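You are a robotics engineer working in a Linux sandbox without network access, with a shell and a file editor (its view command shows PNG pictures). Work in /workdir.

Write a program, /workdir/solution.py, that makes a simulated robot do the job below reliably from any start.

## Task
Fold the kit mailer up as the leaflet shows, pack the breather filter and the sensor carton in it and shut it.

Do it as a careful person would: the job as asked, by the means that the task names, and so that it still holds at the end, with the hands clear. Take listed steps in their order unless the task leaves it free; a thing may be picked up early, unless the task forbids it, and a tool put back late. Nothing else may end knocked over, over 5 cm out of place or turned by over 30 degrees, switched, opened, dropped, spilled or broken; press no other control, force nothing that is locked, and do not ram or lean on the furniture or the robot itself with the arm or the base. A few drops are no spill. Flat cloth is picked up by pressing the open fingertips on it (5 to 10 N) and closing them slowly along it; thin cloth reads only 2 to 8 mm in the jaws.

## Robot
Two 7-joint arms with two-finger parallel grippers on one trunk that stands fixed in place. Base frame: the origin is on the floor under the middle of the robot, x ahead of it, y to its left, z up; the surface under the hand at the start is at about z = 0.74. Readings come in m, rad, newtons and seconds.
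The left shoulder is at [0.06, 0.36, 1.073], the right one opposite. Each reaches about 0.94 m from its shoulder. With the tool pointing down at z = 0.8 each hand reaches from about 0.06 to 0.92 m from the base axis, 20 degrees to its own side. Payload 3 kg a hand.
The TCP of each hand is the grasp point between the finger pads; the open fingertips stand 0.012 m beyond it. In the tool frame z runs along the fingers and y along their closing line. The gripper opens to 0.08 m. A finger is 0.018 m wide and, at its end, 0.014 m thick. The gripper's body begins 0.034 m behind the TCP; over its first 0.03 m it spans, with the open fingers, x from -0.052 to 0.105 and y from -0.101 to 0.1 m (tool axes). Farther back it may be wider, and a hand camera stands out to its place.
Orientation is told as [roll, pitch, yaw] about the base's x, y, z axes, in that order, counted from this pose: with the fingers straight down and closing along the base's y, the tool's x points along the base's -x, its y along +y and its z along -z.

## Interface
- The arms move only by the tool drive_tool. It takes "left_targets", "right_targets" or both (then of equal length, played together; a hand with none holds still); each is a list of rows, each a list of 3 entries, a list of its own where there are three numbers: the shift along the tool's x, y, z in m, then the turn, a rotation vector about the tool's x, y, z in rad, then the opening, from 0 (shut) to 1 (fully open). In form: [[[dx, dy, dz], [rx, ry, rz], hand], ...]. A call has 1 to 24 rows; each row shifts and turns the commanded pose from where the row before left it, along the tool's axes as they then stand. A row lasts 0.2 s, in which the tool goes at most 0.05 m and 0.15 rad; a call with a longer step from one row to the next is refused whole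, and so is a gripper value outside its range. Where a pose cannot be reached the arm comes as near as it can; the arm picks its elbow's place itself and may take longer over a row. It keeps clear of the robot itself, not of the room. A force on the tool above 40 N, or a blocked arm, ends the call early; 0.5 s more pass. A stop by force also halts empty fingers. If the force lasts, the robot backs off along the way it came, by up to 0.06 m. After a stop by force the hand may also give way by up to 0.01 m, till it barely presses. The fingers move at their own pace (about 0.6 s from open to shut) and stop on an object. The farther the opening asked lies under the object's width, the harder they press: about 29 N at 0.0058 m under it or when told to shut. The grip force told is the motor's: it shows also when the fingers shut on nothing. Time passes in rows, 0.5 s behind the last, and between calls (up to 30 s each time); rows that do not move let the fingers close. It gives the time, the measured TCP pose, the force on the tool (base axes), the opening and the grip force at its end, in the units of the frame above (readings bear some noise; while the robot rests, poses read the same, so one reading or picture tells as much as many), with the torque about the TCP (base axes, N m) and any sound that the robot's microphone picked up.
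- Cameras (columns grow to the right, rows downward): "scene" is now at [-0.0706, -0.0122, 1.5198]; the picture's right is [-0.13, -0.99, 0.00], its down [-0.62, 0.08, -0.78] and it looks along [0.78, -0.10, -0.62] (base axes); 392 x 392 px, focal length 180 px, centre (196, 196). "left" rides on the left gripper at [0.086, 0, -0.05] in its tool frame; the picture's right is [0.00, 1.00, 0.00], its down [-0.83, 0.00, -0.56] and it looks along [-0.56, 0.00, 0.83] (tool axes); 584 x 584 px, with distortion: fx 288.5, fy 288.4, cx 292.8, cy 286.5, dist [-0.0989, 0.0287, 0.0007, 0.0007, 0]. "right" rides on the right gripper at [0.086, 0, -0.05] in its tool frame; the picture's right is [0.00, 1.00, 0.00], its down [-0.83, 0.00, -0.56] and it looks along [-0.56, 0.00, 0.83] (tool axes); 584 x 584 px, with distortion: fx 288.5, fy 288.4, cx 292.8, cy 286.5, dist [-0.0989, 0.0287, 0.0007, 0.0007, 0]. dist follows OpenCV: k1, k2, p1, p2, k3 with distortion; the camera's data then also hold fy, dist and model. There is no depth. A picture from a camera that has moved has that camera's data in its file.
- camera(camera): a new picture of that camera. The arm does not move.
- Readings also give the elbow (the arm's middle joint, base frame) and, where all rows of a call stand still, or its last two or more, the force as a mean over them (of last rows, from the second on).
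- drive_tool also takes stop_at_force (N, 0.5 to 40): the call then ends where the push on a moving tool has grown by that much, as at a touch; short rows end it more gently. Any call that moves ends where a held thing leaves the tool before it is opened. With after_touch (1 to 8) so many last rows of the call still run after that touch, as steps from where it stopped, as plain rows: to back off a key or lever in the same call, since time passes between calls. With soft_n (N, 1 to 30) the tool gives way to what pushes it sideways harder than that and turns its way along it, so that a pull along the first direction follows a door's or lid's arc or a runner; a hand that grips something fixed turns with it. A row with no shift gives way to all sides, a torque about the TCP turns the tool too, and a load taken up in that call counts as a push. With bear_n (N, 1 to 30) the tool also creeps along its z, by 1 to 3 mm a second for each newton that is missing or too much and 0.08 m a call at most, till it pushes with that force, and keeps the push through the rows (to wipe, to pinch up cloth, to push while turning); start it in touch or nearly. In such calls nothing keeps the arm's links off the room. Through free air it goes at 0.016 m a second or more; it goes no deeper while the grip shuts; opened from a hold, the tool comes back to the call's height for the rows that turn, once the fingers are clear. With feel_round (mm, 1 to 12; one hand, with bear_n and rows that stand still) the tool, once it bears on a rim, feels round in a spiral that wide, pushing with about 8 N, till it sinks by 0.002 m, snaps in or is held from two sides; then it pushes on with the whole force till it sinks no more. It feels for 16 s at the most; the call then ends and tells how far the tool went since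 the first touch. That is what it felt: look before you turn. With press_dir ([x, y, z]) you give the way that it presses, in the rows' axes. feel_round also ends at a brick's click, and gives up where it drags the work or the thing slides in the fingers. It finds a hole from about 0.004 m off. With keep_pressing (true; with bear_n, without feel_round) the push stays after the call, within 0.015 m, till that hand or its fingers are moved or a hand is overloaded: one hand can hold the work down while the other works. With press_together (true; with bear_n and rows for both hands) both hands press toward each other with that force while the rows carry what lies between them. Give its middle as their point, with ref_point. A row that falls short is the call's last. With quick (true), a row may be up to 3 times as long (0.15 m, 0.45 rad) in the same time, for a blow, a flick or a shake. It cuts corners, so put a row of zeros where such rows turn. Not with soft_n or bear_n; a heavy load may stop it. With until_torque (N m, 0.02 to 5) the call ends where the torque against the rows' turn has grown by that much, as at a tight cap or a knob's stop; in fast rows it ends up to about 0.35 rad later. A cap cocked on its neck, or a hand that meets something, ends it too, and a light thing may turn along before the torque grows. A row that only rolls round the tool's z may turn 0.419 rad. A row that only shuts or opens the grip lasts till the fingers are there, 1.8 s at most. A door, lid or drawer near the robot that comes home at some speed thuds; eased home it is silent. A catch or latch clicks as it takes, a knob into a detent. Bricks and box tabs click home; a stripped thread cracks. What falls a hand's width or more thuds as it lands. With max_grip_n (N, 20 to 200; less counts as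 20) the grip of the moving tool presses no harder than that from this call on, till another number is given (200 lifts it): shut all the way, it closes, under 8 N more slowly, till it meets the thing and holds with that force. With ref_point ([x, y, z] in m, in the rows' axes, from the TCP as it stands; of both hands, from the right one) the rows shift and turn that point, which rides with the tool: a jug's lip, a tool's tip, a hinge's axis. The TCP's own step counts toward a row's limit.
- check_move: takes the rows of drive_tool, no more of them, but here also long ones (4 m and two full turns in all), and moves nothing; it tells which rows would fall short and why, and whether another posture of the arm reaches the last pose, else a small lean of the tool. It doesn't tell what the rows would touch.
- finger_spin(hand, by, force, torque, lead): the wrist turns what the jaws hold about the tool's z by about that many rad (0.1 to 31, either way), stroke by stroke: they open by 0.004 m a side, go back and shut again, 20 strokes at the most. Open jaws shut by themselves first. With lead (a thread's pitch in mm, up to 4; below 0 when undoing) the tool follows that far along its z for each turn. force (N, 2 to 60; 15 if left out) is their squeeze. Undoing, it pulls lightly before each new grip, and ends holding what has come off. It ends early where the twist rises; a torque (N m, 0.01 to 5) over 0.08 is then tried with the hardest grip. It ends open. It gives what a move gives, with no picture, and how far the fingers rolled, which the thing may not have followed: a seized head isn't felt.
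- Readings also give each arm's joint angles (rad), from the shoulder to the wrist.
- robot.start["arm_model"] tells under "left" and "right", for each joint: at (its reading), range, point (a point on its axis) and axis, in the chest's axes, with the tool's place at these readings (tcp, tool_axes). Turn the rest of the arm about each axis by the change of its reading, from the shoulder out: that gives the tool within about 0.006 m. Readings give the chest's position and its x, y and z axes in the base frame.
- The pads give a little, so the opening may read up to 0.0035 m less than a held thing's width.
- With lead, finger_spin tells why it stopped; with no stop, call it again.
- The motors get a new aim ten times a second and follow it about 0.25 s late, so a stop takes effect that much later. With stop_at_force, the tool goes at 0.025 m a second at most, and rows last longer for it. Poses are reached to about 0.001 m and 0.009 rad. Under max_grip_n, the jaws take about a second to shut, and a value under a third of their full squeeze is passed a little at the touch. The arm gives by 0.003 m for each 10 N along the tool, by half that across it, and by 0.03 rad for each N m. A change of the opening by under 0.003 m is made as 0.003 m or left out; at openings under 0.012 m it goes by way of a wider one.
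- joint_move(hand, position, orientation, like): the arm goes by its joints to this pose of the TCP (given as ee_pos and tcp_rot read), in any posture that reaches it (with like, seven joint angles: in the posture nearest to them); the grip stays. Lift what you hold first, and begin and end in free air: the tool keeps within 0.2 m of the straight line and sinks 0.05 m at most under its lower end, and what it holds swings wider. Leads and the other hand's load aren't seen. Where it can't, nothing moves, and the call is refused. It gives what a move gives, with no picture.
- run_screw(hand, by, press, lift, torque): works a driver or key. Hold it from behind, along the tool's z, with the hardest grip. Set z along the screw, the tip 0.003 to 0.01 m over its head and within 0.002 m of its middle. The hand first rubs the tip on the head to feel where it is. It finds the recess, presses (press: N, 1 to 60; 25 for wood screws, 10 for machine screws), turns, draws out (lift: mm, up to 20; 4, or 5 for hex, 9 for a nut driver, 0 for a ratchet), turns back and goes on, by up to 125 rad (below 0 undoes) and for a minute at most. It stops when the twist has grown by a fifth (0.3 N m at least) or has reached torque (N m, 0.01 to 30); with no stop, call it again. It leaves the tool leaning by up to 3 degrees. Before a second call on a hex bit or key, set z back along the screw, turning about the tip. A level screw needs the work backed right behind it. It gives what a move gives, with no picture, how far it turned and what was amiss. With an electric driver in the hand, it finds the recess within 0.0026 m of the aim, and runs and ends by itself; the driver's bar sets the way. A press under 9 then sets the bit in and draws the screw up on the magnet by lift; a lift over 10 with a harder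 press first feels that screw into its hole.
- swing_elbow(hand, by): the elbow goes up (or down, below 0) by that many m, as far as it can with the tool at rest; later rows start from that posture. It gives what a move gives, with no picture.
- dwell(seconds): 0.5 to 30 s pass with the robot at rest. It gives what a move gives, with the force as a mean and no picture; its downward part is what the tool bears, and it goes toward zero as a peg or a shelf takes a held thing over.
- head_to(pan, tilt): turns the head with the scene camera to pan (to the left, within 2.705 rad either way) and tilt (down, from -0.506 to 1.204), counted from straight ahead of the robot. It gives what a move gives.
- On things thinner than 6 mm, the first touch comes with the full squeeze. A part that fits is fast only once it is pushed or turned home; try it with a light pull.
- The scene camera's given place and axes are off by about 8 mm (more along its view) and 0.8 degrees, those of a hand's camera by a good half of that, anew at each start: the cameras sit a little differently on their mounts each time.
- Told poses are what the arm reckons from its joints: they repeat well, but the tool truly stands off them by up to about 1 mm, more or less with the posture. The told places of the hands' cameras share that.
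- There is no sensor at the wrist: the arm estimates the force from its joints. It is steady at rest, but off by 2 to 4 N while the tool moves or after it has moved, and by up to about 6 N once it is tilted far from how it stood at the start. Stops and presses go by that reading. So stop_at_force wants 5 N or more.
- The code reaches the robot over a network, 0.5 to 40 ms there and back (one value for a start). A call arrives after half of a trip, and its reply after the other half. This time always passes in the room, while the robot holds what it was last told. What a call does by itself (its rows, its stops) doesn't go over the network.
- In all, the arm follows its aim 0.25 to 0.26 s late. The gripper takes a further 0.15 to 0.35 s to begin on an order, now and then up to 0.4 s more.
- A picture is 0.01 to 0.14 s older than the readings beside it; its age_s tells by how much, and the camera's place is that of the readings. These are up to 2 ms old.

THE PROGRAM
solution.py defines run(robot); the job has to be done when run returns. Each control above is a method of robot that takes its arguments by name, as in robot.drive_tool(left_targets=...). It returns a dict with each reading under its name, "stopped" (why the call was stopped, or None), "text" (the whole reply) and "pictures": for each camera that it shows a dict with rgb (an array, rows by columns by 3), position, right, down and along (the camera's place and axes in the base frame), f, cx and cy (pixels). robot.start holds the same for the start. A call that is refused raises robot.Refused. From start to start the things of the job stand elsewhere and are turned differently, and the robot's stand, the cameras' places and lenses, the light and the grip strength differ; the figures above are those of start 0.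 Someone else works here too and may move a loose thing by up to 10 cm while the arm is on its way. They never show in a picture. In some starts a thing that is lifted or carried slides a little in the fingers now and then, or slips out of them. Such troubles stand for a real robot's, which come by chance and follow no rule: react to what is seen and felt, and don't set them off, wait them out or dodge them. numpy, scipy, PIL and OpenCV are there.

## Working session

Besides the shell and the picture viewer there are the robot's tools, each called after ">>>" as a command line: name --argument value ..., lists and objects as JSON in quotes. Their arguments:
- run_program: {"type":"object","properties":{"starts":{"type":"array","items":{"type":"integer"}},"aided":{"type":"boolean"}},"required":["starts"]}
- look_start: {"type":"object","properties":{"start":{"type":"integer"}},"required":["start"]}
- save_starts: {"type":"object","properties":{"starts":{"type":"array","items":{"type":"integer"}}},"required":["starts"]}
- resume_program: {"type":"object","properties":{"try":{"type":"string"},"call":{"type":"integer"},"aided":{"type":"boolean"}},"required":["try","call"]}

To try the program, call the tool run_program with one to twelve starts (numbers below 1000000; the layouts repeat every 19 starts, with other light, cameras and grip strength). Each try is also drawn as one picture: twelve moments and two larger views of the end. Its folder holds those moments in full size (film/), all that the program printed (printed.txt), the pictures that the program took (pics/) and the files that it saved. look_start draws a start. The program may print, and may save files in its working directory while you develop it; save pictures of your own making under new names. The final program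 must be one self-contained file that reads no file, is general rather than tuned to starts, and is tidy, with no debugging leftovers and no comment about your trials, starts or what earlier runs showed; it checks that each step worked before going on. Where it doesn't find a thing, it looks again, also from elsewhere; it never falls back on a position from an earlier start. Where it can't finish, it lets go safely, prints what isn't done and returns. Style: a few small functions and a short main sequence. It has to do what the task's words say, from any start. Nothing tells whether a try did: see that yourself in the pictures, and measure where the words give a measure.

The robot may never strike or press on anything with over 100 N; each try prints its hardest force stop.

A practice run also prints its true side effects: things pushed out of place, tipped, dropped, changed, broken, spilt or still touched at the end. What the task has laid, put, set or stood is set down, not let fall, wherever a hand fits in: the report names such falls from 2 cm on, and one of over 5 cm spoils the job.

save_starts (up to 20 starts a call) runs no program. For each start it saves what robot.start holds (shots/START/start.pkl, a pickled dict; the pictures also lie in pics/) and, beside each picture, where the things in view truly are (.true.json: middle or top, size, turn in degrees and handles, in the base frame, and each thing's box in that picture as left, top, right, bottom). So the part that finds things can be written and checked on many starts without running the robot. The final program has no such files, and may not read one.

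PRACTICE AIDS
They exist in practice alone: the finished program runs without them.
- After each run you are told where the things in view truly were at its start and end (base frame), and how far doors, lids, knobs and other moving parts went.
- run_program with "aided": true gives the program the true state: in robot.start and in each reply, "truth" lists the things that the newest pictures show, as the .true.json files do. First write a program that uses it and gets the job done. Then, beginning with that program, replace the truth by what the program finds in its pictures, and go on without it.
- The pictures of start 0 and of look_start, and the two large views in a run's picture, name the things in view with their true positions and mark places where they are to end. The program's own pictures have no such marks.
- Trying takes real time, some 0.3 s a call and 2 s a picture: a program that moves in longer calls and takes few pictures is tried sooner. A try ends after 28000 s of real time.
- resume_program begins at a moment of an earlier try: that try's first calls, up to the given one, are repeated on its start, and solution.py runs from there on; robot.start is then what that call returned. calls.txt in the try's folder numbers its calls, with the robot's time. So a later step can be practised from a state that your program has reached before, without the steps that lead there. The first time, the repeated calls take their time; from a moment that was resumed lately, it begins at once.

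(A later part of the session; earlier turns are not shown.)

```bash
cd /workdir; cat dev/base.py; cat dev/model.py | head -150; cat lg mk; cat dev/tv.py
```

```text
import re, numpy as np, cv2
from scipy.spatial.transform import Rotation as Rot

DOWN = np.diag([-1.0, 1.0, -1.0])
TABLE = 740.0
def Rx(a): return Rot.from_euler('x', a, degrees=True).as_matrix()
def Ry(a): return Rot.from_euler('y', a, degrees=True).as_matrix()
def Rz(a): return Rot.from_euler('z', a, degrees=True).as_matrix()
def rpy_to_R(rpy): return Rot.from_euler('xyz', rpy).as_matrix() @ DOWN
def V(*a): return np.array(a, float)
def sind(a): return np.sin(np.radians(a))
def cosd(a): return np.cos(np.radians(a))
UP = V(0, 0, 1)
np.set_printoptions(suppress=True)
def log(*a):
    with open('log.txt', 'a') as f: print(*a, file=f)

def P(p, R, g=None, tip=(0, 0, 12)):
    """pose with the tool point tip at p (mm, work frame); g opening in mm"""
    return (V(*p) - R @ V(*tip), R, g)

def hand_boxes(g):
    B = [((0, 0, 34 - 68 - 39), (22, 102, 39)), ((0, 0, -135), (42, 42, 35)), ((90, 0, -68), (17, 13, 17)), ((50, 0, -88), (28, 6, 12))]
    for sy in (-1, 1): B += [((0, sy * (g / 2 + 7), 3), (9, 7, 9)), ((0, sy * (g / 2 + 16), -20), (10, 10, 14))]
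    return [(V(*c), V(*e)) for c, e in B]
CORNERS = np.array(np.meshgrid(*[(-1, 1)] * 3)).reshape(3, -1).T
def lowest(pose):
    p, R, g = pose
    return min(((CORNERS * e + c) @ R[2]).min() for c, e in hand_boxes(g or 0)) + p[2]
def above(pose, z=1.5):
    return (pose[0] + V(0, 0, max(0, z - lowest(pose))), pose[1], pose[2])
GRID = np.array(np.meshgrid(*[np.linspace(-1, 1, 9)] * 3)).reshape(3, -1).T
GRID = GRID[np.abs(GRID).max(1) > .99]
def hand_gap(a, b):
    best = (1e9, None)
    for (p, R, g), (q, S, k) in ((a, b), (b, a)):
        for i, (c, e) in enumerate(hand_boxes(g)):
            pts = ((GRID * e + c) @ R.T + p - q) @ S
            for j, (c2, e2) in enumerate(hand_boxes(k)):
                d = np.abs(pts - c2) - e2
                d = (np.linalg.norm(np.maximum(d, 0), axis=1) + np.minimum(d.max(1), 0)).min()
                if d < best[0]: best = (round(d), (i, j))
    return best

def short(n): return ''.join(w[0] for w in n.split()[2:]) if n != 'kit mailer lid' else 'lid'
class Stop(Exception): pass
class Bot:
    def __init__(s, robot):
        s.r = robot
        s.last = robot.start
        s.p = {}; s.R = {}; s.g = {}
        s.n = 0; s.clicks = 0; s.moved = []; s.T = {}; s.A = {}; s.warn = True
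        for h in ('left', 'right'):
            s.sync(h)
            s.g[h] = min(80, s.last[h + '_gripper_width'] * 1e3)
            if s.last[h + '_gripper_force'] > 10: s.g[h] = 0
        s.o = V(0, 0, TABLE); s.B = np.eye(3)
    def call(s, name, **kw):
        s.n += 1
        r = getattr(s.r, name)(**kw)
        s.last = {**s.last, **r}
        for l in r['text'].split('\n'):
            if l.startswith('heard'):
                s.clicks += l.count('click')
                if name != 'drive_tool': log('   !', l)
        return r
    def frame(s, x, y, th):
        s.o = V(x, y, TABLE); s.B = Rz(th); s.th = th
    def sync(s, h):
        s.p[h] = np.array(s.last[h + '_ee_pos']) * 1e3; s.R[h] = rpy_to_R(s.last[h + '_tcp_rot'])
    def where(s, h, tip=(0, 0, 12)):
        p = np.array(s.last[h + '_ee_pos']) * 1e3; R = rpy_to_R(s.last[h + '_tcp_rot'])
        return s.B.T @ (p + R @ V(*tip) - s.o)
    def cmd(s, h):
        return s.B.T @ (s.p[h] - s.o), s.B.T @ s.R[h], s.g[h]
    def force(s, h): return s.B.T @ s.last[h + '_wrist_force']
    def shift(s, h, d, g=None):
        p, R, _ = s.cmd(h); return (p + V(*d), R, g)
    def rows(s, h, p, R, g, n):
        out = []
        p0, R0 = s.p[h], s.R[h]
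        rv = Rot.from_matrix(R0.T @ R).as_rotvec() / n
        Rk = R0
        for k in range(n):
            out.append([(Rk.T @ (p - p0) / n / 1e3).tolist(), rv.tolist(), g / 80])
            Rk = Rk @ Rot.from_rotvec(rv).as_matrix()
        s.p[h], s.R[h], s.g[h] = p, R, g
        return out
    def path(s, step=40, turn=0.13, opts={}, **tg):
        tg = {h: (v if isinstance(v, list) else [v]) for h, v in tg.items()}
        N = max(len(v) for v in tg.values()); s.moved = list(tg)
        rows = {h + '_targets': [] for h in tg}; track = {h: [] for h in tg}
        A = s.angles(); cloud = {n: placed(n, v, A) for n, v in SAMPLES.items()}; near = {}
        for k in range(N):
            n = 1; T = {}
            for h, v in tg.items():
                p, R, g = v[min(k, len(v) - 1)]
                if step > 6 and lowest((p, R, s.g[h] if g is None else g)) < 0: log('   LOW', h, k); raise Stop
                p, R = s.o + s.B @ p, s.B @ R
                g = s.g[h] if g is None else g
                T[h] = (p, R, g)
                n = max(n, int(np.ceil(np.linalg.norm(p - s.p[h]) / step - 1e-6)), int(np.ceil(Rot.from_matrix(s.R[h].T @ R).magnitude() / turn - 1e-6)))
            for h in T:
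                a, Ra = s.p[h], s.R[h]
                rows[h + '_targets'] += s.rows(h, *T[h], n)
                track[h] += [(a + (s.p[h] - a) * f, Ra @ Rot.from_rotvec(Rot.from_matrix(Ra.T @ s.R[h]).as_rotvec() * f).as_matrix(), s.g[h]) for f in np.arange(1, n + 1) / n]
                rv = Rot.from_matrix(Ra.T @ s.R[h]).as_rotvec(); m = 1 + int(max(np.linalg.norm(s.p[h] - a) / 20, np.linalg.norm(rv) / 0.15))
                for f in np.arange(1, m + 1) / m:
                    G = card_gaps((s.B.T @ (a + f * (s.p[h] - a) - s.o), s.B.T @ Ra @ Rot.from_rotvec(rv * f).as_matrix(), s.g[h]), None, range(4), cloud)
                    for key, d in G.items():
                        if d < near.get((h[0],) + key, (2,))[0]: near[(h[0],) + key] = (d, k)
            if k == N - 1 or k % 3 == 0:
                gap = hand_gap(*[(s.p[h], s.R[h], s.g[h]) for h in ('left', 'right')])
                if gap[0] < 8: log('   hands', gap, k)
        if near and s.warn: log('   near', *[f"{k[0]}.{k[1]}/{k[2]} {d:.0f}@{i}" for k, (d, i) in near.items()])
        if s.warn and any(d < -2.5 and k[1] != 'body' for k, (d, i) in near.items()): raise Stop
        n = len(next(iter(rows.values()))); i = 0; stops = 0
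        while i < n:
            s.call('drive_tool', **{k: v[i:i + 24] for k, v in rows.items()}, **opts)
            notes = [l for l in s.last['text'].split('\n') if not l.startswith(('left_', 'right_', 'clock', 'chest', 'head', 'left joints', 'right joints', 'stops so far'))]
            if notes: log('   !', *[n[:200] for n in notes])
            if not s.last['stopped']: i += 24; continue
            stops += 1; s.moved = ['left', 'right']; s.show('STOP'); s.moved = list(tg)
            if 'stop_at_force' in opts:
                for h in tg: s.sync(h)
                return False
            m = re.search(r'in row (\d+)', s.last['text'])
            if stops > 2 or not m: s.snap('scene', 'left', 'right'); raise Stop
            for h in s.p:
                if h not in tg:
                    want = s.p[h], s.R[h]; s.sync(h); s.call('drive_tool', **{h + '_targets': s.rows(h, *want, s.g[h], 3)})
            i += int(m.group(1)) - 1; rest = {h: track[h][i:] for h in tg}; far = 1
            for h in tg:
                s.sync(h); far = max(far, int(np.ceil(np.linalg.norm(rest[h][0][0] - s.p[h]) / step)), int(np.ceil(Rot.from_matrix(s.R[h].T @ rest[h][0][1]).magnitude() / turn)))
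            for h in tg:
                track[h] = [rest[h][0]] * (far - 1) + rest[h]
                rows[h + '_targets'] = s.rows(h, *rest[h][0], far) + sum((s.rows(h, *t, 1) for t in rest[h][1:]), [])
            i = 0; n = len(track[h])
        for h in tg:
            e = np.linalg.norm(np.array(s.last[h + '_ee_pos']) * 1e3 - s.p[h])
            if e > 18:
                s.show(f'OFF {h} {e:.0f}'); s.snap('scene', 'left', 'right'); raise Stop
        return True
    def grip(s, h, g, **opts):
        p, R, _ = s.cmd(h); s.path(opts=opts, **{h: (p, R, g)})
    def wait(s, t): s.call('dwell', seconds=t)
    def snap(s, *cams):
        for c in cams: s.call('camera', camera=c)
    def things(s):
        T = s.last.get('truth') or []
        if isinstance(T, dict): T = T['things']
        return {t['name']: t for t in T}
    def angles(s):
        s.A.update({short(n): t['now'] for n, t in s.things().items() if 'now' in t}); return s.A
    def locate(s):
        T = s.things(); m = T['kit mailer']; th = m['yaw'] + 90
        L = []
        for n, t in T.items():
            k = {'left outer wall': (0, 108.2), 'right outer wall': (0, -108.2), 'back wall': (66.4, 0), 'front wall': (-66.4, 0)}.get(n[11:])
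            if k: L.append((V(*k), V(*t['pivot'][:2]) * 1e3))
        L.append((V(0, 0), V(*m['centre'][:2]) * 1e3))
        A = np.array([a for a, _ in L]); W = np.array([w for _, w in L])
        if len(L) > 2:
            a = A - A.mean(0); w = W - W.mean(0)
            th = np.degrees(np.arctan2((a[:, 0] * w[:, 1] - a[:, 1] * w[:, 0]).sum(), (a * w).sum()))
        c = W.mean(0) - Rz(th)[:2, :2] @ A.mean(0)
        s.frame(*c, th); log('located', c.round(1), round(th, 1))
    def show(s, tag='', hands=('left', 'right')):
        T = s.things()
        ab = lambda n: ''.join(w[0] for w in n.split()[2:]) if n != 'kit mailer lid' else 'lid'
        txt = ' '.join(sorted(f"{ab(n)}={t['now']:.0f}" for n, t in T.items() if 'now' in t and abs(t['now']) > 1.5 and (abs(t['now'] - s.T.get(n, 0)) > 1 or tag.endswith('free'))))
        s.T.update({n: t['now'] for n, t in T.items() if 'now' in t})
        if 'kit mailer' in T:
            m = T['kit mailer']
            c = s.B.T @ (V(*m['centre']) * 1e3 - s.o)
            txt += f" | {c.round(0)} {m['yaw'] + 90 - s.th:.0f} t{m['tilt']}"
        if hands == ('left', 'right'): hands = s.moved
        for h in hands:
            txt += f" | {h[0]} {s.where(h).round(1)} F{s.force(h).round(0)} {arm_gaps(s, h)}"
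        log(f'{s.n}/{s.last["clock"]:.0f}s', tag, txt)

L0 = Rz(-90) @ DOWN
R0 = Rz(90) @ DOWN

def run(robot):
    try: main(Bot(robot))
    except Stop: pass
def park(b, *hands):
    o, th = b.o.copy(), b.th
    b.frame(0, 0, 0)
    b.path(**{h: P((430, 330, 200), L0) if h == 'left' else P((430, -330, 200), R0) for h in hands})
    b.frame(o[0], o[1], th)

def mirrored(poly): return poly + [(x, -y) for x, y in poly[::-1]]
def blank():
    """name: parent, a point of the crease, the way the panel leads from it, outline; as the blank lies flat"""
    T = {'floor': (None, (0, 0), (1, 0), mirrored([(-66.4, 108.2), (66.4, 108.2)])),
         'fw': ('floor', (-66.4, 0), (-1, 0), mirrored([(-66.4, 105), (-129.4, 105)])),
         'bw': ('floor', (66.4, 0), (1, 0), mirrored([(66.4, 105), (129.4, 105)])),
         'lid': ('bw', (129.4, 0), (1, 0), mirrored([(129.4, 97), (259, 97)])),
         'tf': ('lid', (259, 0), (1, 0), mirrored([(259, 92), (296, 92), (310, 86), (315.5, 72)]))}
    for n, s in (('l', 1), ('r', -1)):
        def add(name, parent, y, poly): T[n + name] = (parent, (0, s * y), (0, s), [(a, s * c) for a, c in poly])
        for name, parent, k in (('fe', 'fw', -1), ('be', 'bw', 1)):
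            add(name, parent, 105, [(k * a, c) for a, c in ((68, 105), (68, 166), (111, 166), (125, 140), (127, 105))])
        add('ow', 'floor', 108.2, [(-66, 108.2), (-66, 171.2), (66, 171.2), (66, 108.2)])
        add('wt', n + 'ow', 171.2, [(-66, 171.2), (-62, 178.2), (62, 178.2), (66, 171.2)])
        add('iw', n + 'wt', 178.2, [(-62, 178.2), (-59.5, 238), (59.5, 238), (62, 178.2)])
        add('lw', 'lid', 97, [(131, 97), (137, 115), (155, 135), (185, 150), (233, 150), (250, 97)])
    return T
BLANK = blank()

def placed(name, pts, A):
    """where points of a panel, given as the blank lies flat, are when the creases stand at angles A"""
    pts = np.array(pts, float)
    if pts.shape[-1] == 2: pts = np.concatenate([pts, np.full(pts.shape[:-1] + (1,), 1.5)], -1)
    while name != 'floor':
        parent, at, out, _ = BLANK[name]
        at = V(*at, 1.5)
        pts = (pts - at) @ Rot.from_rotvec(np.cross(V(*out, 0), UP) * np.radians(A.get(name, 0))).as_matrix().T + at
        name = parent
    return pts

def _samples(poly):
    c = np.array(poly, np.float32); lo, hi = c.min(0), c.max(0)
    pts = [(x, y) for x in np.arange(lo[0], hi[0], 8) for y in np.arange(lo[1], hi[1], 8) if cv2.pointPolygonTest(c, (float(x), float(y)), False) >= 0]
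    for a, d in zip(c, np.roll(c, -1, 0)): pts += list(np.linspace(a, d, 2 + int(np.linalg.norm(d - a) / 4)))
    return np.array(pts)
SAMPLES = {n: _samples(v[3]) for n, v in BLANK.items()}
PARTS = ['body', 'link', 'cam', 'bracket', 'pad-', 'finger-', 'pad+', 'finger+']
def card_gaps(pose, A, parts=range(8), cloud=None):
    p, R, g = pose; out = {}
    cloud = cloud or {n: placed(n, v, A) for n, v in SAMPLES.items()}
    B = hand_boxes(g)
    for n, pts in cloud.items():
        q = (pts - p) @ R
        for i in parts:
            c, e = B[i]
            d = np.abs(q - c) - e
            if i == 1: d = np.c_[np.hypot(q[:, 0], q[:, 1]) - 42, d[:, 2]]
            out[PARTS[i], n] = (np.linalg.norm(np.maximum(d, 0), axis=1) + np.minimum(d.max(1), 0)).min() - 1.5
    return out

ARM = {'left': {'at': [0.21014, -0.30194, 0.14137, 2.45411, 0.04939, 0.98698, 0.31643], 'point': [[0.06, 0.36, 0.0], [0.06, 0.36, 0.0], [-0.0319, 0.3796, 0.3017], [0.042, 0.352, 0.326], [0.3882, 0.2338, 0.1831], [0.3882, 0.2338, 0.1831], [0.4718, 0.2064, 0.0761]], 'axis': [[0.0, 0.0, -1.0], [0.2086, 0.978, 0.0], [0.2908, -0.062, -0.9548], [0.3381, 0.9402, 0.0419], [-0.7927, 0.2605, 0.5511], [0.3127, 0.9499, 0.0008], [-0.0004, -0.0007, 1.0]], 'tcp': [0.4719, 0.2064, -0.0239], 'tool_axes': [[-1.0, 0.0016, -0.0004], [0.0016, 1.0, 0.0007], [0.0004, 0.0007, -1.0]], 'range': [[-2.86234, 2.86234], [-1.72788, 1.72788], [-2.86234, 2.86234], [0.10472, 3.03687], [-2.86234, 2.86234], [-0.57596, 3.12414], [-3.64774, 2.07694]]}, 'right': {'at': [0.24504, 0.22777, 0.08482, 1.97414, -0.02356, 0.94056, 0.34174], 'point': [[0.06, -0.36, 0.0], [0.06, -0.36, 0.0], [0.1292, -0.3427, 0.3078], [0.2052, -0.3165, 0.2893], [0.544, -0.1981, 0.1296], [0.544, -0.1981, 0.1296], [0.6269, -0.1686, 0.0226]], 'axis': [[0.0, 0.0, 1.0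], [-0.2426, 0.9701, 0.0], [0.2191, 0.0548, 0.9742], [-0.3217, 0.9466, 0.0191], [0.7613, 0.2706, -0.5893], [-0.3349, 0.9423, 0.0001], [0.0001, 0.0001, -1.0]], 'tcp': [0.6269, -0.1686, -0.0774], 'tool_axes': [[-1.0, 0.0002, -0.0001], [0.0002, 1.0, 0.0001], [0.0001, 0.0001, -1.0]], 'range': [[-2.86234, 2.86234], [-1.72788, 1.72788], [-2.86234, 2.86234], [0.10472, 3.03687], [-2.86234, 2.86234], [-0.57596, 3.12414], [-3.64774, 2.07694]]}}
def fk(h, q):
    m = ARM[h]; R = np.eye(3); t = np.zeros(3); pts = []; axes = []
    for p, a, q0, qi in zip(m['point'], m['axis'], m['at'], q):
        p, a = R @ V(*p) * 1e3 + t, R @ V(*a); a /= np.linalg.norm(a)
        pts.append(p + V(0, 0, 1073)); axes.append(a)
        D = Rot.from_rotvec(a * (qi - q0)).as_matrix(); R = D @ R; t = D @ (t - p) + p
    return pts, axes, R @ V(*m['tcp']) * 1e3 + t + V(0, 0, 1073), R @ np.array(m['tool_axes']).T
def seg_gap(pts, a, c, r):
    u = np.clip((pts - a) @ (c - a) / ((c - a) @ (c - a)), 0, 1)
    return np.linalg.norm(pts - a - u[:, None] * (c - a), axis=1).min() - r
def arm_gaps(b, h):
    pts, ax, tcp, R = fk(h, b.last[h + '_joint angles']); w = pts[4]; z = R[:, 2]
    caps = {'l6': (tcp - 180 * z, tcp - 250 * z, 45), 'w-': (w, w - 80 * ax[5], 52), 'fore': (w, pts[3], 45)}
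    q = b.last[h + '_joint angles']; u = (w - pts[0]) / np.linalg.norm(w - pts[0]); e = pts[3] - pts[0]; side = np.cross(UP, u); side /= np.linalg.norm(side)
    out = [f'sw{np.degrees(np.arctan2(e @ side * SIDE[h], e @ np.cross(u, side))):.0f} q{q[4]:.1f},{q[5]:.1f},{q[6]:.1f}']
    for k, (a, c, r) in caps.items():
        d, n = min((seg_gap(placed(n, SAMPLES[n], b.angles()) @ b.B.T + b.o, a, c, r), n) for n in SAMPLES)
        if d < 25: out.append(f'{h[0]}.{k}/{n}={d:.0f}')
    return ' '.join(out)

def swivel(h, pts):
    u = pts[4] - pts[0]; u = u / np.linalg.norm(u); e = pts[3] - pts[0]
    side = np.cross(UP, u); side /= np.linalg.norm(side)
    return np.arctan2(e @ side * (1 if h == 'left' else -1), e @ np.cross(u, side))
def ik(h, p, R, sw, q=None, n=60):
    """joint angles for a tool pose in the base frame; the elbow swung outward by sw degrees (None: least motion)"""
    s = 1 if h == 'left' else -1
    q = V(0.1 * s, 0.5, -0.4 * s, 2.1, 0.3 * s, 0.9, 0) if q is None else np.array(q, float)
    for _ in range(n):
        pts, ax, tcp, T = fk(h, q)
        e = np.r_[(p - tcp) / 300, Rot.from_matrix(R @ T.T).as_rotvec()]
        J = np.array([np.r_[np.cross(a, tcp - c) / 300, a] for c, a in zip(pts, ax)]).T
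        if sw is not None:
            s0 = swivel(h, pts)
            J = np.vstack([J, [(swivel(h, fk(h, q + 1e-4 * d)[0]) - s0) / 1e-4 for d in np.eye(7)]]); e = np.r_[e, np.radians(sw) - s0]
        if np.abs(e).max() < 1e-3: break
        dq = J.T @ np.linalg.solve(J @ J.T + 1e-3 * np.eye(len(e)), e)
        q = q + dq / max(1, np.abs(dq).max() / 0.4)
    return q, np.abs(e).max()
def capsules(h, q):
    pts, ax, tcp, R = fk(h, q); w = pts[4]; z = R[:, 2]; y = R[:, 1]
    return {'hand': (tcp - 73 * z - 65 * y, tcp - 73 * z + 65 * y, 40), 'l6': (tcp - 130 * z, tcp - 250 * z, 45), 'w': (w, w - 80 * ax[5], 52), 'fore': (w - 60 * ax[5], pts[3], 50), 'elbow': (pts[3] - 60 * ax[3], pts[3] + 60 * ax[3], 65)}
def arms_gap(ql, qr):
    A, B = capsules('left', ql), capsules('right', qr)
    return min((round(seg_gap(np.linspace(a[0], a[1], 12), c[0], c[1], a[2] + c[2])), i, j) for i, a in A.items() for j, c in B.items())
#!/bin/bash
cd /workdir; for D in $(ls -d runs/* | tail -${1:-1}); do echo $D; cat $D/log.txt | cut -c1-${2:-220}; grep -A12 Traceback $D/printed.txt; done
#!/bin/bash
cd /workdir; cat dev/base.py dev/model.py dev/steps.py dev/$1.py > solution.py; python3 -c "import ast;ast.parse(open('solution.py').read())"
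import pickle,time,sys,json
exec(''.join(open(f'/workdir/src/{n}.py').read() for n in ('a_geometry','b_arms','c_eyes')))
np.set_printoptions(suppress=True,precision=1)
def true_place(things):
    if isinstance(things,dict): things=things['things']
    T={t['name']:t for t in things}; m=T['kit mailer']; th=m['yaw']+90; L=[((0,0),m['centre'][:2])]
    for n,t in T.items():
        k={'left outer wall':(0,108.2),'right outer wall':(0,-108.2),'back wall':(66.4,0),'front wall':(-66.4,0)}.get(n[11:])
        if k: L.append((k,t['pivot'][:2]))
    A=np.array([a for a,_ in L],float); W=np.array([w for _,w in L])*1e3
    if len(L)>2:
        a=A-A.mean(0); w=W-W.mean(0); th=np.degrees(np.arctan2((a[:,0]*w[:,1]-a[:,1]*w[:,0]).sum(),(a*w).sum()))
    return V(*(W.mean(0)-rot('z',th)[:2,:2]@A.mean(0)),th)
def dplace(a,b): d=a-b; d[2]=(d[2]+180)%360-180; return d
if __name__=='__main__':
  for n in (7,10,13,21):
    S=pickle.load(open(f'/workdir/runs/064_start{n}/survey.pkl','rb')); views=[View(c,p) for c,p,t in S]
    tr=true_place(sum((t['things'] if isinstance(t,dict) else t for _,_,t in S),[]))
    m=Mailer(); t=time.time(); ok=find_blank(m,views[0]); print(n,ok,dplace(m.place(),tr),round(time.time()-t,1),end=' ')
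    m.fit(views,dict(x=20,y=20,turn=5),(24,12)); print(dplace(m.place(),tr),end=' ')
    sp=dict(x=20,y=20,turn=5); sp.update({(c,k):(6 if k<3 else .6) for c in ('scene',)+HANDS for k in range(6)}); sp.update({(c,'blur'):1 for c in ('scene',)+HANDS})
    k=m.fit(views,sp); print(k,dplace(m.place(),tr),round(time.time()-t,1),'edge',near_edge(m,views[1:3]),near_edge(m,views[:1]))
    print('   ',*[np.r_[m.mount(c),m[c,'blur']] for c in ('scene',)+HANDS])
    for v in views:
        q=Mailer(m); k=q.fit([v],dict(x=20,y=20,turn=5),(4,3)); print('   ',v.camera,k,dplace(q.place(),tr),end='')
    print(); pickle.dump(dict(m),open(f'/tmp/m{n}.pkl','wb'))
```

```bash
cd /workdir; for i in 8 9 10 11 12 13 14 15 16 17 18; do echo "--- e$i"; cat dev/e$i.py; done; ls runs | tail -30
```

```text
--- e8
def main(b):
    b.snap('scene'); b.locate()
    RH = Ry(38) @ DOWN
    b.path(right=P((15, -50, 150), RH, 80), left=P((-150, 120, 150), L0, 0))
    hold(b, 'right', 25, -5, RH, 80, 28, side=(3, 0)); b.snap('scene')
    hinge = edge_lift(b, 'left', L0, (-66.4, 45), (-1, 0), 63, 56, 12)
    catch(b, 'left', L0, hinge + V(0, 10), (-1, 0), 63)
    b.path(step=15, right=[b.shift('right', (5, 0, 12)), b.shift('right', (60, -10, 40))])
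    b.snap('scene'); b.locate()
    hold(b, 'right', 110, -20, RH, 80, 25); b.snap('scene')
    b.grip('left', 30)
    pad = lambda a, g=30: P(arc((-66.4, 55), (-1, 0), 48, a) + 1.5 * V(-sind(a), 0, -cosd(a)), L0, g, (0, -g / 2, 12))
    for top, t in ((90, 1), (120, 0.5), (120, 20), (140, 5), (150, 5), (160, 5)):
        b.path(step=6, left=[pad(a) for a in range(90, top + 1, 5)]); b.show('over', ['left'])
        b.wait(t); b.show(f'  {t}', ['left'])
        b.path(step=10, left=[pad(a, 60) for a in range(top, 49, -10)]); b.show('  rest', [])
--- e9
def main(b):
    b.frame(517, -18, 12.2); b.snap('scene')
    h = 'left'
    for tag, R, g, tip in (('outer', L0, 0, None), ('pad', Ry(-4) @ L0, 50, None), ('side', Rz(-180) @ DOWN, 0, (-9, 0, 12))):
        s = np.sign(R[:, 1] @ V(-1, 0, 0))
        if tag == 'outer': tip = (0, -14 * s, 12)
        if tag == 'pad': tip = (0, 25 * s, 12)
        if tag == 'side': tip = (9 * np.sign(R[0, 0]), 0, 12)
        at = lambda x, z: P((x, 60, z), R, g, tip)
        b.path(left=[at(-140, 60), at(-140, 15), at(-140, 5)])
        b.path(step=0.7, left=at(-140, -2))
        z = b.where(h, tip)[2] + 0.5
        b.path(step=3, left=at(-140, z)); b.path(step=3, left=at(-134, z))
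        f0 = b.force(h); x = -132
        while x < -115:
            x += 1; b.path(left=at(x, z))
            if (f0 - b.force(h))[0] > 5.5: break
        log(tag, x, z, (b.force(h) - f0).round(1))
        for k in range(1, 9):
            dz = 2 * k
            b.path(step=1, left=at(x + 63 - np.sqrt(63 ** 2 - (dz * .8) ** 2), z + dz))
            log('   ', dz, b.where(h, tip).round(1), (b.force(h) - f0).round(1), b.things()['kit mailer front wall']['now'] if 'kit mailer front wall' in b.things() else None)
        b.path(left=at(-150, 50))
--- e10
def main(b):
    b.snap('scene'); b.locate()
    RH = Ry(38) @ DOWN
    b.path(right=P((35, -50, 120), RH, 80), left=P((-150, 120, 150), L0, 0))
    hold(b, 'right', 25, -5, RH, 80, 26, side=(3, 0)); b.snap('scene')
    edge_lift(b, 'left', L0, (-66.4, 45), (-1, 0), 63, 56, 10)
    catch(b, 'left', L0, (-65.4, 55), (-1, 0), 63)
    b.path(step=15, right=[b.shift('right', (5, 0, 14)), b.shift('right', (50, -40, 50))]); b.path(right=P((100, -250, 150), RH, 80))
    b.snap('scene'); b.locate()
    grip = b.cmd('left')
    b.path(left=b.shift('left', (0, 0, 4)))
    b.frame(450, 55, 0)
    b.path(step=20, turn=0.06, left=(grip[0] + V(0, 0, 4), grip[1], 0))
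    b.path(left=grip); b.snap('scene'); b.show('carried')
    hold(b, 'right', 110, -20, RH, 80, 25); b.snap('scene')
    overfold_front(b, 'left', 55)
    lift_off(b, 'right', 30)
    RS = Rx(15) @ R0
    b.path(left=P((100, 200, 180), DOWN, 0), right=P((20, -190, 120), RS, 80)); b.snap('scene'); b.locate()
    hold(b, 'right', 0, -192, RS, 80, 25); b.snap('scene')
    RL = Ry(-10) @ DOWN
    b.path(left=P((300, -30, 100), RL, 0))
    edge_lift(b, 'left', RL, (66.4, -60), (1, 0), 249.1, 45, 4.5)
    b.snap('scene')
    raise_back(b, 'left', -60)
    b.snap('scene')
--- e11
def main(b):
    RH = Ry(38) @ DOWN
    b.frame(533.4, 50.2, -2.9)
    grip = b.cmd('left')
    b.path(left=b.shift('left', (0, 0, 4)))
    b.frame(450, 55, 0)
    b.path(step=20, turn=0.06, left=(grip[0] + V(0, 0, 4), grip[1], 0))
    b.path(step=0.8, left=grip); b.snap('scene'); b.show('carried')
    hold(b, 'right', 110, -20, RH, 80, 25); b.snap('scene')
    overfold_front(b, 'left', 55)
    lift_off(b, 'right', 30)
    RS = Rx(15) @ R0
    b.path(left=P((100, 200, 180), DOWN, 0), right=P((20, -190, 120), RS, 80)); b.snap('scene'); b.locate()
    hold(b, 'right', 0, -192, RS, 80, 25); b.snap('scene')
    RL = Ry(-10) @ DOWN
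    b.path(left=P((300, -30, 100), RL, 0))
    edge_lift(b, 'left', RL, (66.4, -60), (1, 0), 249.1, 45, 4.5)
    b.snap('scene')
    raise_back(b, 'left', -60)
    b.snap('scene')
--- e12
def main(b):
    b.frame(448, 54, -0.5)
    RL = Ry(-4) @ L0
    b.path(left=P((300, -30, 100), RL, 0))
    for k in range(2):
        edge_lift(b, 'left', RL, (66.4, -50), (1, 0), 249.1, 55, 7)
        if b.things()['kit mailer back wall']['now'] > 5: break
    b.snap('scene')
    raise_back(b, 'left', -50)
    b.path(left=P((100, 250, 270), DOWN, 0)); b.path(left=P((-80, 250, 150), DOWN, 0))
    lift_off(b, 'right', 110); b.sync('right'); b.snap('scene'); b.locate()
    pinch_front(b, 'right', -70); b.snap('scene')
    fold_ear(b, 'left', False)
    b.path(left=P((-20, 240, 130), L0, 0))
    fold_ear(b, 'left', True)
    b.path(left=P((-20, 240, 130), DOWN, 0)); b.snap('scene'); b.show('free')
--- e13
def main(b):
    b.frame(445.3, 54.3, 0.3)
    b.path(right=P((-66, -200, 130), Rx(20) @ R0, 40))
    pinch_front(b, 'right', -75); b.snap('scene')
    fold_ear(b, 'left', False)
    b.path(left=P((-30, 270, 130), Rx(-30) @ L0, 0))
    fold_ear(b, 'left', True)
    b.path(left=P((-20, 240, 130), DOWN, 0)); b.snap('scene'); b.show('free')
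    roll_side(b, 'left')
--- e14
def main(b):
    b.frame(439.3, 55, 0.8)
    b.moved = ['left', 'right']
    b.wait(0.5); b.show('x')
    for h in b.moved: log(b.last[h + '_joint angles']); log([(b.B.T @ (p - b.o)).round().tolist() for p in fk(h, b.last[h + '_joint angles'])[0][3:5]])
    b.snap('scene')
    for h in b.moved: b.call('swing_elbow', hand=h, by=-0.06); b.show('swung')
    b.snap('scene')
--- e15
def main(b):
    b.snap('scene'); b.locate()
    at = lambda z: dict(left=P((0, 200, z), DOWN, 0), right=P((0, -200, z), DOWN, 0))
    b.path(**at(120)); b.path(**at(20)); b.path(step=5, **at(7))
    for z in (1.0, 0.0):
        b.path(step=1, **at(z)); b.show('pressed')
    x, y, th = b.o[0], b.o[1], b.th
    for d in ((-50, 0, 0), (-50, -30, 25), (-70, 0, -20), (-70, 0, 0)):
        b.frame(x + d[0], y + d[1], th + d[2])
        b.path(step=8, **at(0)); b.show('dragged')
    b.path(step=5, **at(30)); b.show('free')
--- e16
def main(b):
    b.frame(444.7, 54, 0.3); b.p['right'][2] -= 8
    home(b, 'left')
    lift_off(b, 'right', 110); b.sync('right'); b.path(right=P((-20, -280, 200), R0, 0)); home(b, 'right', R0); b.snap('scene'); b.locate()
    pinch_front(b, 'right', -75, to=(520, 15, 0))
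    fold_ear(b, 'left', False)
    b.path(left=P((-30, 270, 130), Rx(-30) @ L0, 0))
    fold_ear(b, 'left', True)
    right_back(b, 'left')
    b.path(left=P((-35, 250, 130), DOWN, 0)); b.snap('scene')
    roll_side(b, 'left')
--- e17
def main(b):
    b.frame(522, 13, 0); b.p['right'][2] -= 6
    set_back(b, 'left')
    b.path(left=P((-35, 250, 130), DOWN, 0)); b.snap('scene')
    roll_side(b, 'left')
--- e18
def main(b):
    b.frame(533.4, 11.8, 1.8)
    close_lid(b, 'left', 0)
    b.path(left=b.shift('left', (0, 200, 50))); b.wait(3); b.snap('scene'); b.show('free')
037_start0
038_start0
039_start0
040_start0
041_start0
042_start0
043_start0
044_start0
045_start0
046_start0
047_start0
048_start0
049_start0
050_start0
051_start0
052_start0
053_start0
054_start0
055_start0
056_start0
057_start0
058_start0
059_start0
060_start0
061_start0
062_start0
064_start10
064_start13
064_start21
064_start7
```

View /workdir/start0/pics/000_scene.png

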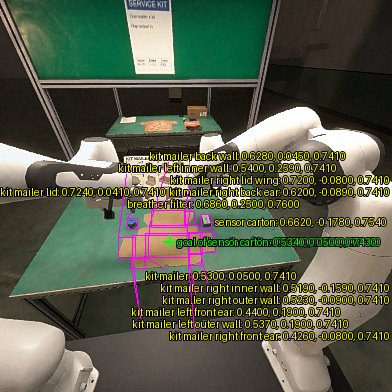

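```bash
cd /workdir; for n in 046 049 ; do echo == $n; cut -c1-170 runs/${n}_start0/log.txt; done; ls runs/057_start0; wc -l runs/0{55,56,57,58,59,60,61,62}_start0/log.txt
```

```text
== 046
3/80s front out fw=72 lfe=-17 rfe=-17 | [1. 0. 2.] 0 t0 | l [-72.   59.5 103.9] F[ 0. -1. -1.] 
7/89s in fw=73 | [-1. -0.  2.] 0 t0 | l [328.  -46.6   1.9] F[ 9.  2. -0.] 
9/92s up bw=9 fw=75 lid=11 tf=3 | [-2. -0.  2.] 0 t0 | l [315.  -47.   77.5] F[ 8.  3. -1.] 
10/93s up bw=14 lid=27 tf=6 | [-2. -0.  3.] 0 t1 | l [278.3 -48.4 142.4] F[3. 1. 1.] 
   ! left hand out of reach, approached as far as the arm can: row 3 (row 3: the arm is stretched; short by 0.007 m and 0.0 rad)
12/96s free fw=76 lid=7 rfe=-16 | [-2. -0.  3.] 0 t0 | l [351.5 -48.8 143.9] F[ 1. -0. -1.] 
15/104s up bw=15 lid=26 tf=3 | [-4. -0.  2.] 2 t0 | l [273.  -49.  129.6] F[ 2.  1. -1.] 
16/107s up bw=34 lid=35 | [-4. -0.  2.] 2 t0 | l [191.4 -49.5 202.9] F[ 2.  0. -1.] 
17/110s up bw=56 lid=39 | [-4. -0.  2.] 2 t0 | l [ 89.3 -49.9 231.6] F[ 2. -1. -0.] 
18/113s 120 bw=93 lfe=-16 lid=36 | [-4. -0.  2.] 2 t0 | l [-48.4 -50.5 201.9] F[ 1. -1. -1.] 
19/115s slid bw=124 lid=24 | [-4. -0.  1.] 2 t0 | l [ 29.3 -50.6  55.8] F[-3. -2.  5.] 
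20/117s over bw=141 lbe=-6 lid=19 rbe=-6 | [-4. -0.  1.] 2 t0 | l [ 27.9 -50.5  34.3] F[ 7.  0. 19.] 
22/120s over bw=147 lbe=-24 lid=16 rbe=-24 | [-4. -0.  1.] 2 t0 | l [ 24.3 -50.8  29.5] F[ 4. -1. 16.] 
24/122s over bw=150 lbe=-35 lid=11 rbe=-35 | [-4. -0.  1.] 2 t0 | l [ 22.5 -50.9  26.8] F[ 4. -0. 20.] 
26/125s over bw=154 lbe=-49 lid=5 rbe=-49 | [-4. -0.  1.] 2 t0 | l [ 21.2 -50.7  24.5] F[ 2.  2. 25.] 
27/127s over lbe=-51 rbe=-50 | [-4. -0.  1.] 2 t0 | l [ 21.3 -50.7  24.5] F[ 1.  2. 25.] 
29/133s free bw=95 fw=74 lbe=-25 lid=16 rbe=-24 rfe=-16 | [-4. -0.  2.] 2 t0 | l [162.7 -49.4 286.7] F[ 0.  0. -1.] 
located [444.7  54. ] 0.3
   near l.body/llw -12@1 l.body/lid -15@1 l.body/tf -11@1
   near l.body/lid -6@0 l.body/llw -7@0
   near l.body/lid -6@0 l.body/llw -7@0
36/149s pinched bw=91 fw=90 | [-6.  1.  2.] 1 t0 | l [-72.8  74.   42.7] F[1. 1. 2.] 
0.0029
   near l.body/lid -1@0 l.body/llw -2@0
37/150s down  | [-6.  1.  2.] 1 t0 | l [-72.3  74.1  42.7] F[-3.  1. 24.] 
39/155s ear26 rfe=26 | [-5.  2.  2.] 1 t0 | r [ -60.2 -154.8   27.8] F[-2.  1.  0.] 
40/157s ear90 rfe=87 | [-4.  2.  2.] 2 t0 | r [ -25.5 -120.1   34. ] F[-0. -3. -0.] 
41/159s ear rfe=162 | [-4.  2.  2.] 1 t0 | r [-43.4 -67.9  34.5] F[ 1. -1.  1.] r.l6/tf=19
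43/165s ear free bw=91 fw=90 lfe=-16 rbe=-24 rfe=90 | [-5.  1.  2.] 1 t0 | r [ -31.6 -136.6   82.9] F[-0. -0.  1.] 
46/172s ear26 rbe=19 | [-5.  1.  2.] 1 t1 | r [  60.8 -156.2   27.8] F[ 0. -0. -0.] 
47/176s ear90 bw=87 fw=90 rbe=77 rlw=20 | [4. 9. 4.] 6 t1 | r [  24.5 -122.5   34.7] F[ 1. -9.  0.] r.l6/rlw=21
48/179s ear bw=54 fw=91 lid=11 rbe=139 rlw=116 | [5. 9. 4.] 6 t2 | r [ 49.8 -68.3  34.5] F[-2. -2.  0.] 
50/184s ear free fw=90 lfe=-16 lid=13 rbe=76 rfe=90 rlw=59 | [-4.  3.  2.] 1 t0 | r [  29.9 -136.7   83.1] F[-1.  1. -0.] 
located [439.3  55. ] 0.8
   near r.body/rlw 1@0
   near r.body/rlw 1@0
59/198s pinched bw=76 | [-0.  0.  2.] 0 t0 | r [-67.3 -75.1  44.2] F[-2.  0.  0.] 
0.0029
   near r.body/rlw 0@0
60/199s down  | [-0.  0.  2.] 0 t0 | r [-66.9 -75.1  44.2] F[-4. -1. 18.] 
63/207s ear26 lbe=-19 lfe=19 | [-0.  0.  2.] 0 t0 | l [-65.3 153.6  27.1] F[-1.  0. -1.] 
64/209s ear90 lfe=89 | [ 1. -1.  2.] -1 t0 | l [-30.1 119.4  33.2] F[-0.  1. -1.] 
   ! left hand out of reach, approached as far as the arm can: row 5 (row 5: the arm would meet the other arm; short by 0.006 m and 0.0 rad)
65/211s OFF left 36 lfe=123 | [ 1. -0.  2.] -1 t0 | l [-26.5  99.4  33.1] F[ 1.  0. -2.] 
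== 049
2/141s home bw=95 fw=74 lid=16 rbe=-24 rfe=-16 | [-1.  0.  2.] 1 t0 | l [ 77.  345.2 217.5] F[ 0. -1. -0.] sw48 q-0.9,1.1,0.6
6/149s home lbe=-25 lfe=-16 | [ 0. -0.  1.] -0 t0 | r [  72.7 -454.5  218. ] F[-1.  1. -0.] sw49 q-0.9,1.1,-1.0
located [444.5  53.9] 0.0
   near r.body/rlw -11@1 r.body/lid -15@1 r.body/tf -16@1
   near r.body/lid -3@0 r.body/rlw -3@0
   near r.body/lid -3@0 r.body/rlw -2@0
10/155s pinched bw=89 fw=90 | [ 0. -1.  1.] 0 t0 | r [-66.4 -75.4  43.3] F[-1. -1.  3.] sw35 q-1.3,0.4,0.1
0.0029
12/158s carried  | [ 0. -1.  2.] 0 t1 | r [-67.  -75.6  45. ] F[-2. -1. -0.] sw39 q-1.2,0.4,-0.2
13/160s down  | [ 1. -1.  2.] 0 t0 | r [-66.1 -75.   43.1] F[-2. -4. 17.] sw39 q-1.2,0.4,-0.2
15/166s ear26 lfe=22 | [ 1. -1.  2.] 0 t0 | l [-59.1 155.1  28.2] F[-1. -0. -1.] sw45 q-1.3,0.5,1.2
16/168s ear90 lfe=86 | [ 2. -2.  2.] -1 t0 | l [-23.6 120.6  36. ] F[-1.  0. -1.] sw47 q-1.3,0.6,1.2
17/170s ear lfe=167 | [ 2. -2.  2.] -1 t0 | l [-43.1  68.7  38.3] F[ 2.  1. -2.] sw47 q-1.3,0.6,1.3
19/175s ear free bw=88 fw=90 lbe=-25 lfe=93 rfe=-16 | [ 1. -2.  2.] 0 t0 | l [-31.1 137.   83.8] F[ 1. -0. -1.] sw47 q-1.1,0.6,1.1
22/183s ear26 bw=90 lbe=25 | [ 1. -1.  2.] 0 t0 | l [ 61.8 156.5  26.9] F[ 1.  2. -2.] sw71 q-1.3,0.7,-0.7
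23/188s ear90 bw=81 lbe=86 | [ 2. -1.  2.] 0 t0 | l [ 24.7 121.6  36.2] F[ 1.  1. -0.] sw64 q-2.0,0.7,1.6
24/190s ear bw=72 fw=91 lbe=160 lid=14 | [ 2. -1.  3.] 0 t1 | l [51.5 68.2 38.4] F[-0.  1.  1.] sw64 q-1.7,0.9,1.5
26/196s ear free fw=90 lbe=88 lfe=93 lid=14 rfe=-16 | [ 2. -1.  2.] 0 t0 | l [ 31.4 137.8  83.2] F[ 0.  1. -0.] sw62 q-1.9,0.6,1.6
28/204s pushed bw=92 lid=16 | [ 1. -1.  2.] 0 t0 | l [ 51.4 139.  159.9] F[ 1. -1. -0.] sw61 q-1.2,1.2,-0.5
29/206s free bw=92 fw=90 lfe=93 lid=16 rbe=-24 rfe=-16 | [ 1. -1.  2.] 0 t0 | l [  0.5 240.7 199.7] F[ 1. -1. -1.] sw63 q-1.1,1.3,-0.6
   ! stopped in row 5 (left hand): the force on the tool passed its limit at 55 N (the readings are from after the stop); the commanded pose is now the measured one
34/214s STOP  | [ 2. -2.  2.] 0 t0 | l [-34.3 259.5   0.3] F[-0.  0. -0.] sw48 q-1.5,0.8,1.1
calls.txt
film
film.png
log.txt
pics
printed.txt
solution.py
   29 runs/055_start0/log.txt
    8 runs/056_start0/log.txt
   12 runs/057_start0/log.txt
   19 runs/058_start0/log.txt
   21 runs/059_start0/log.txt
   22 runs/060_start0/log.txt
   16 runs/061_start0/log.txt
   15 runs/062_start0/log.txt
  142 total
```

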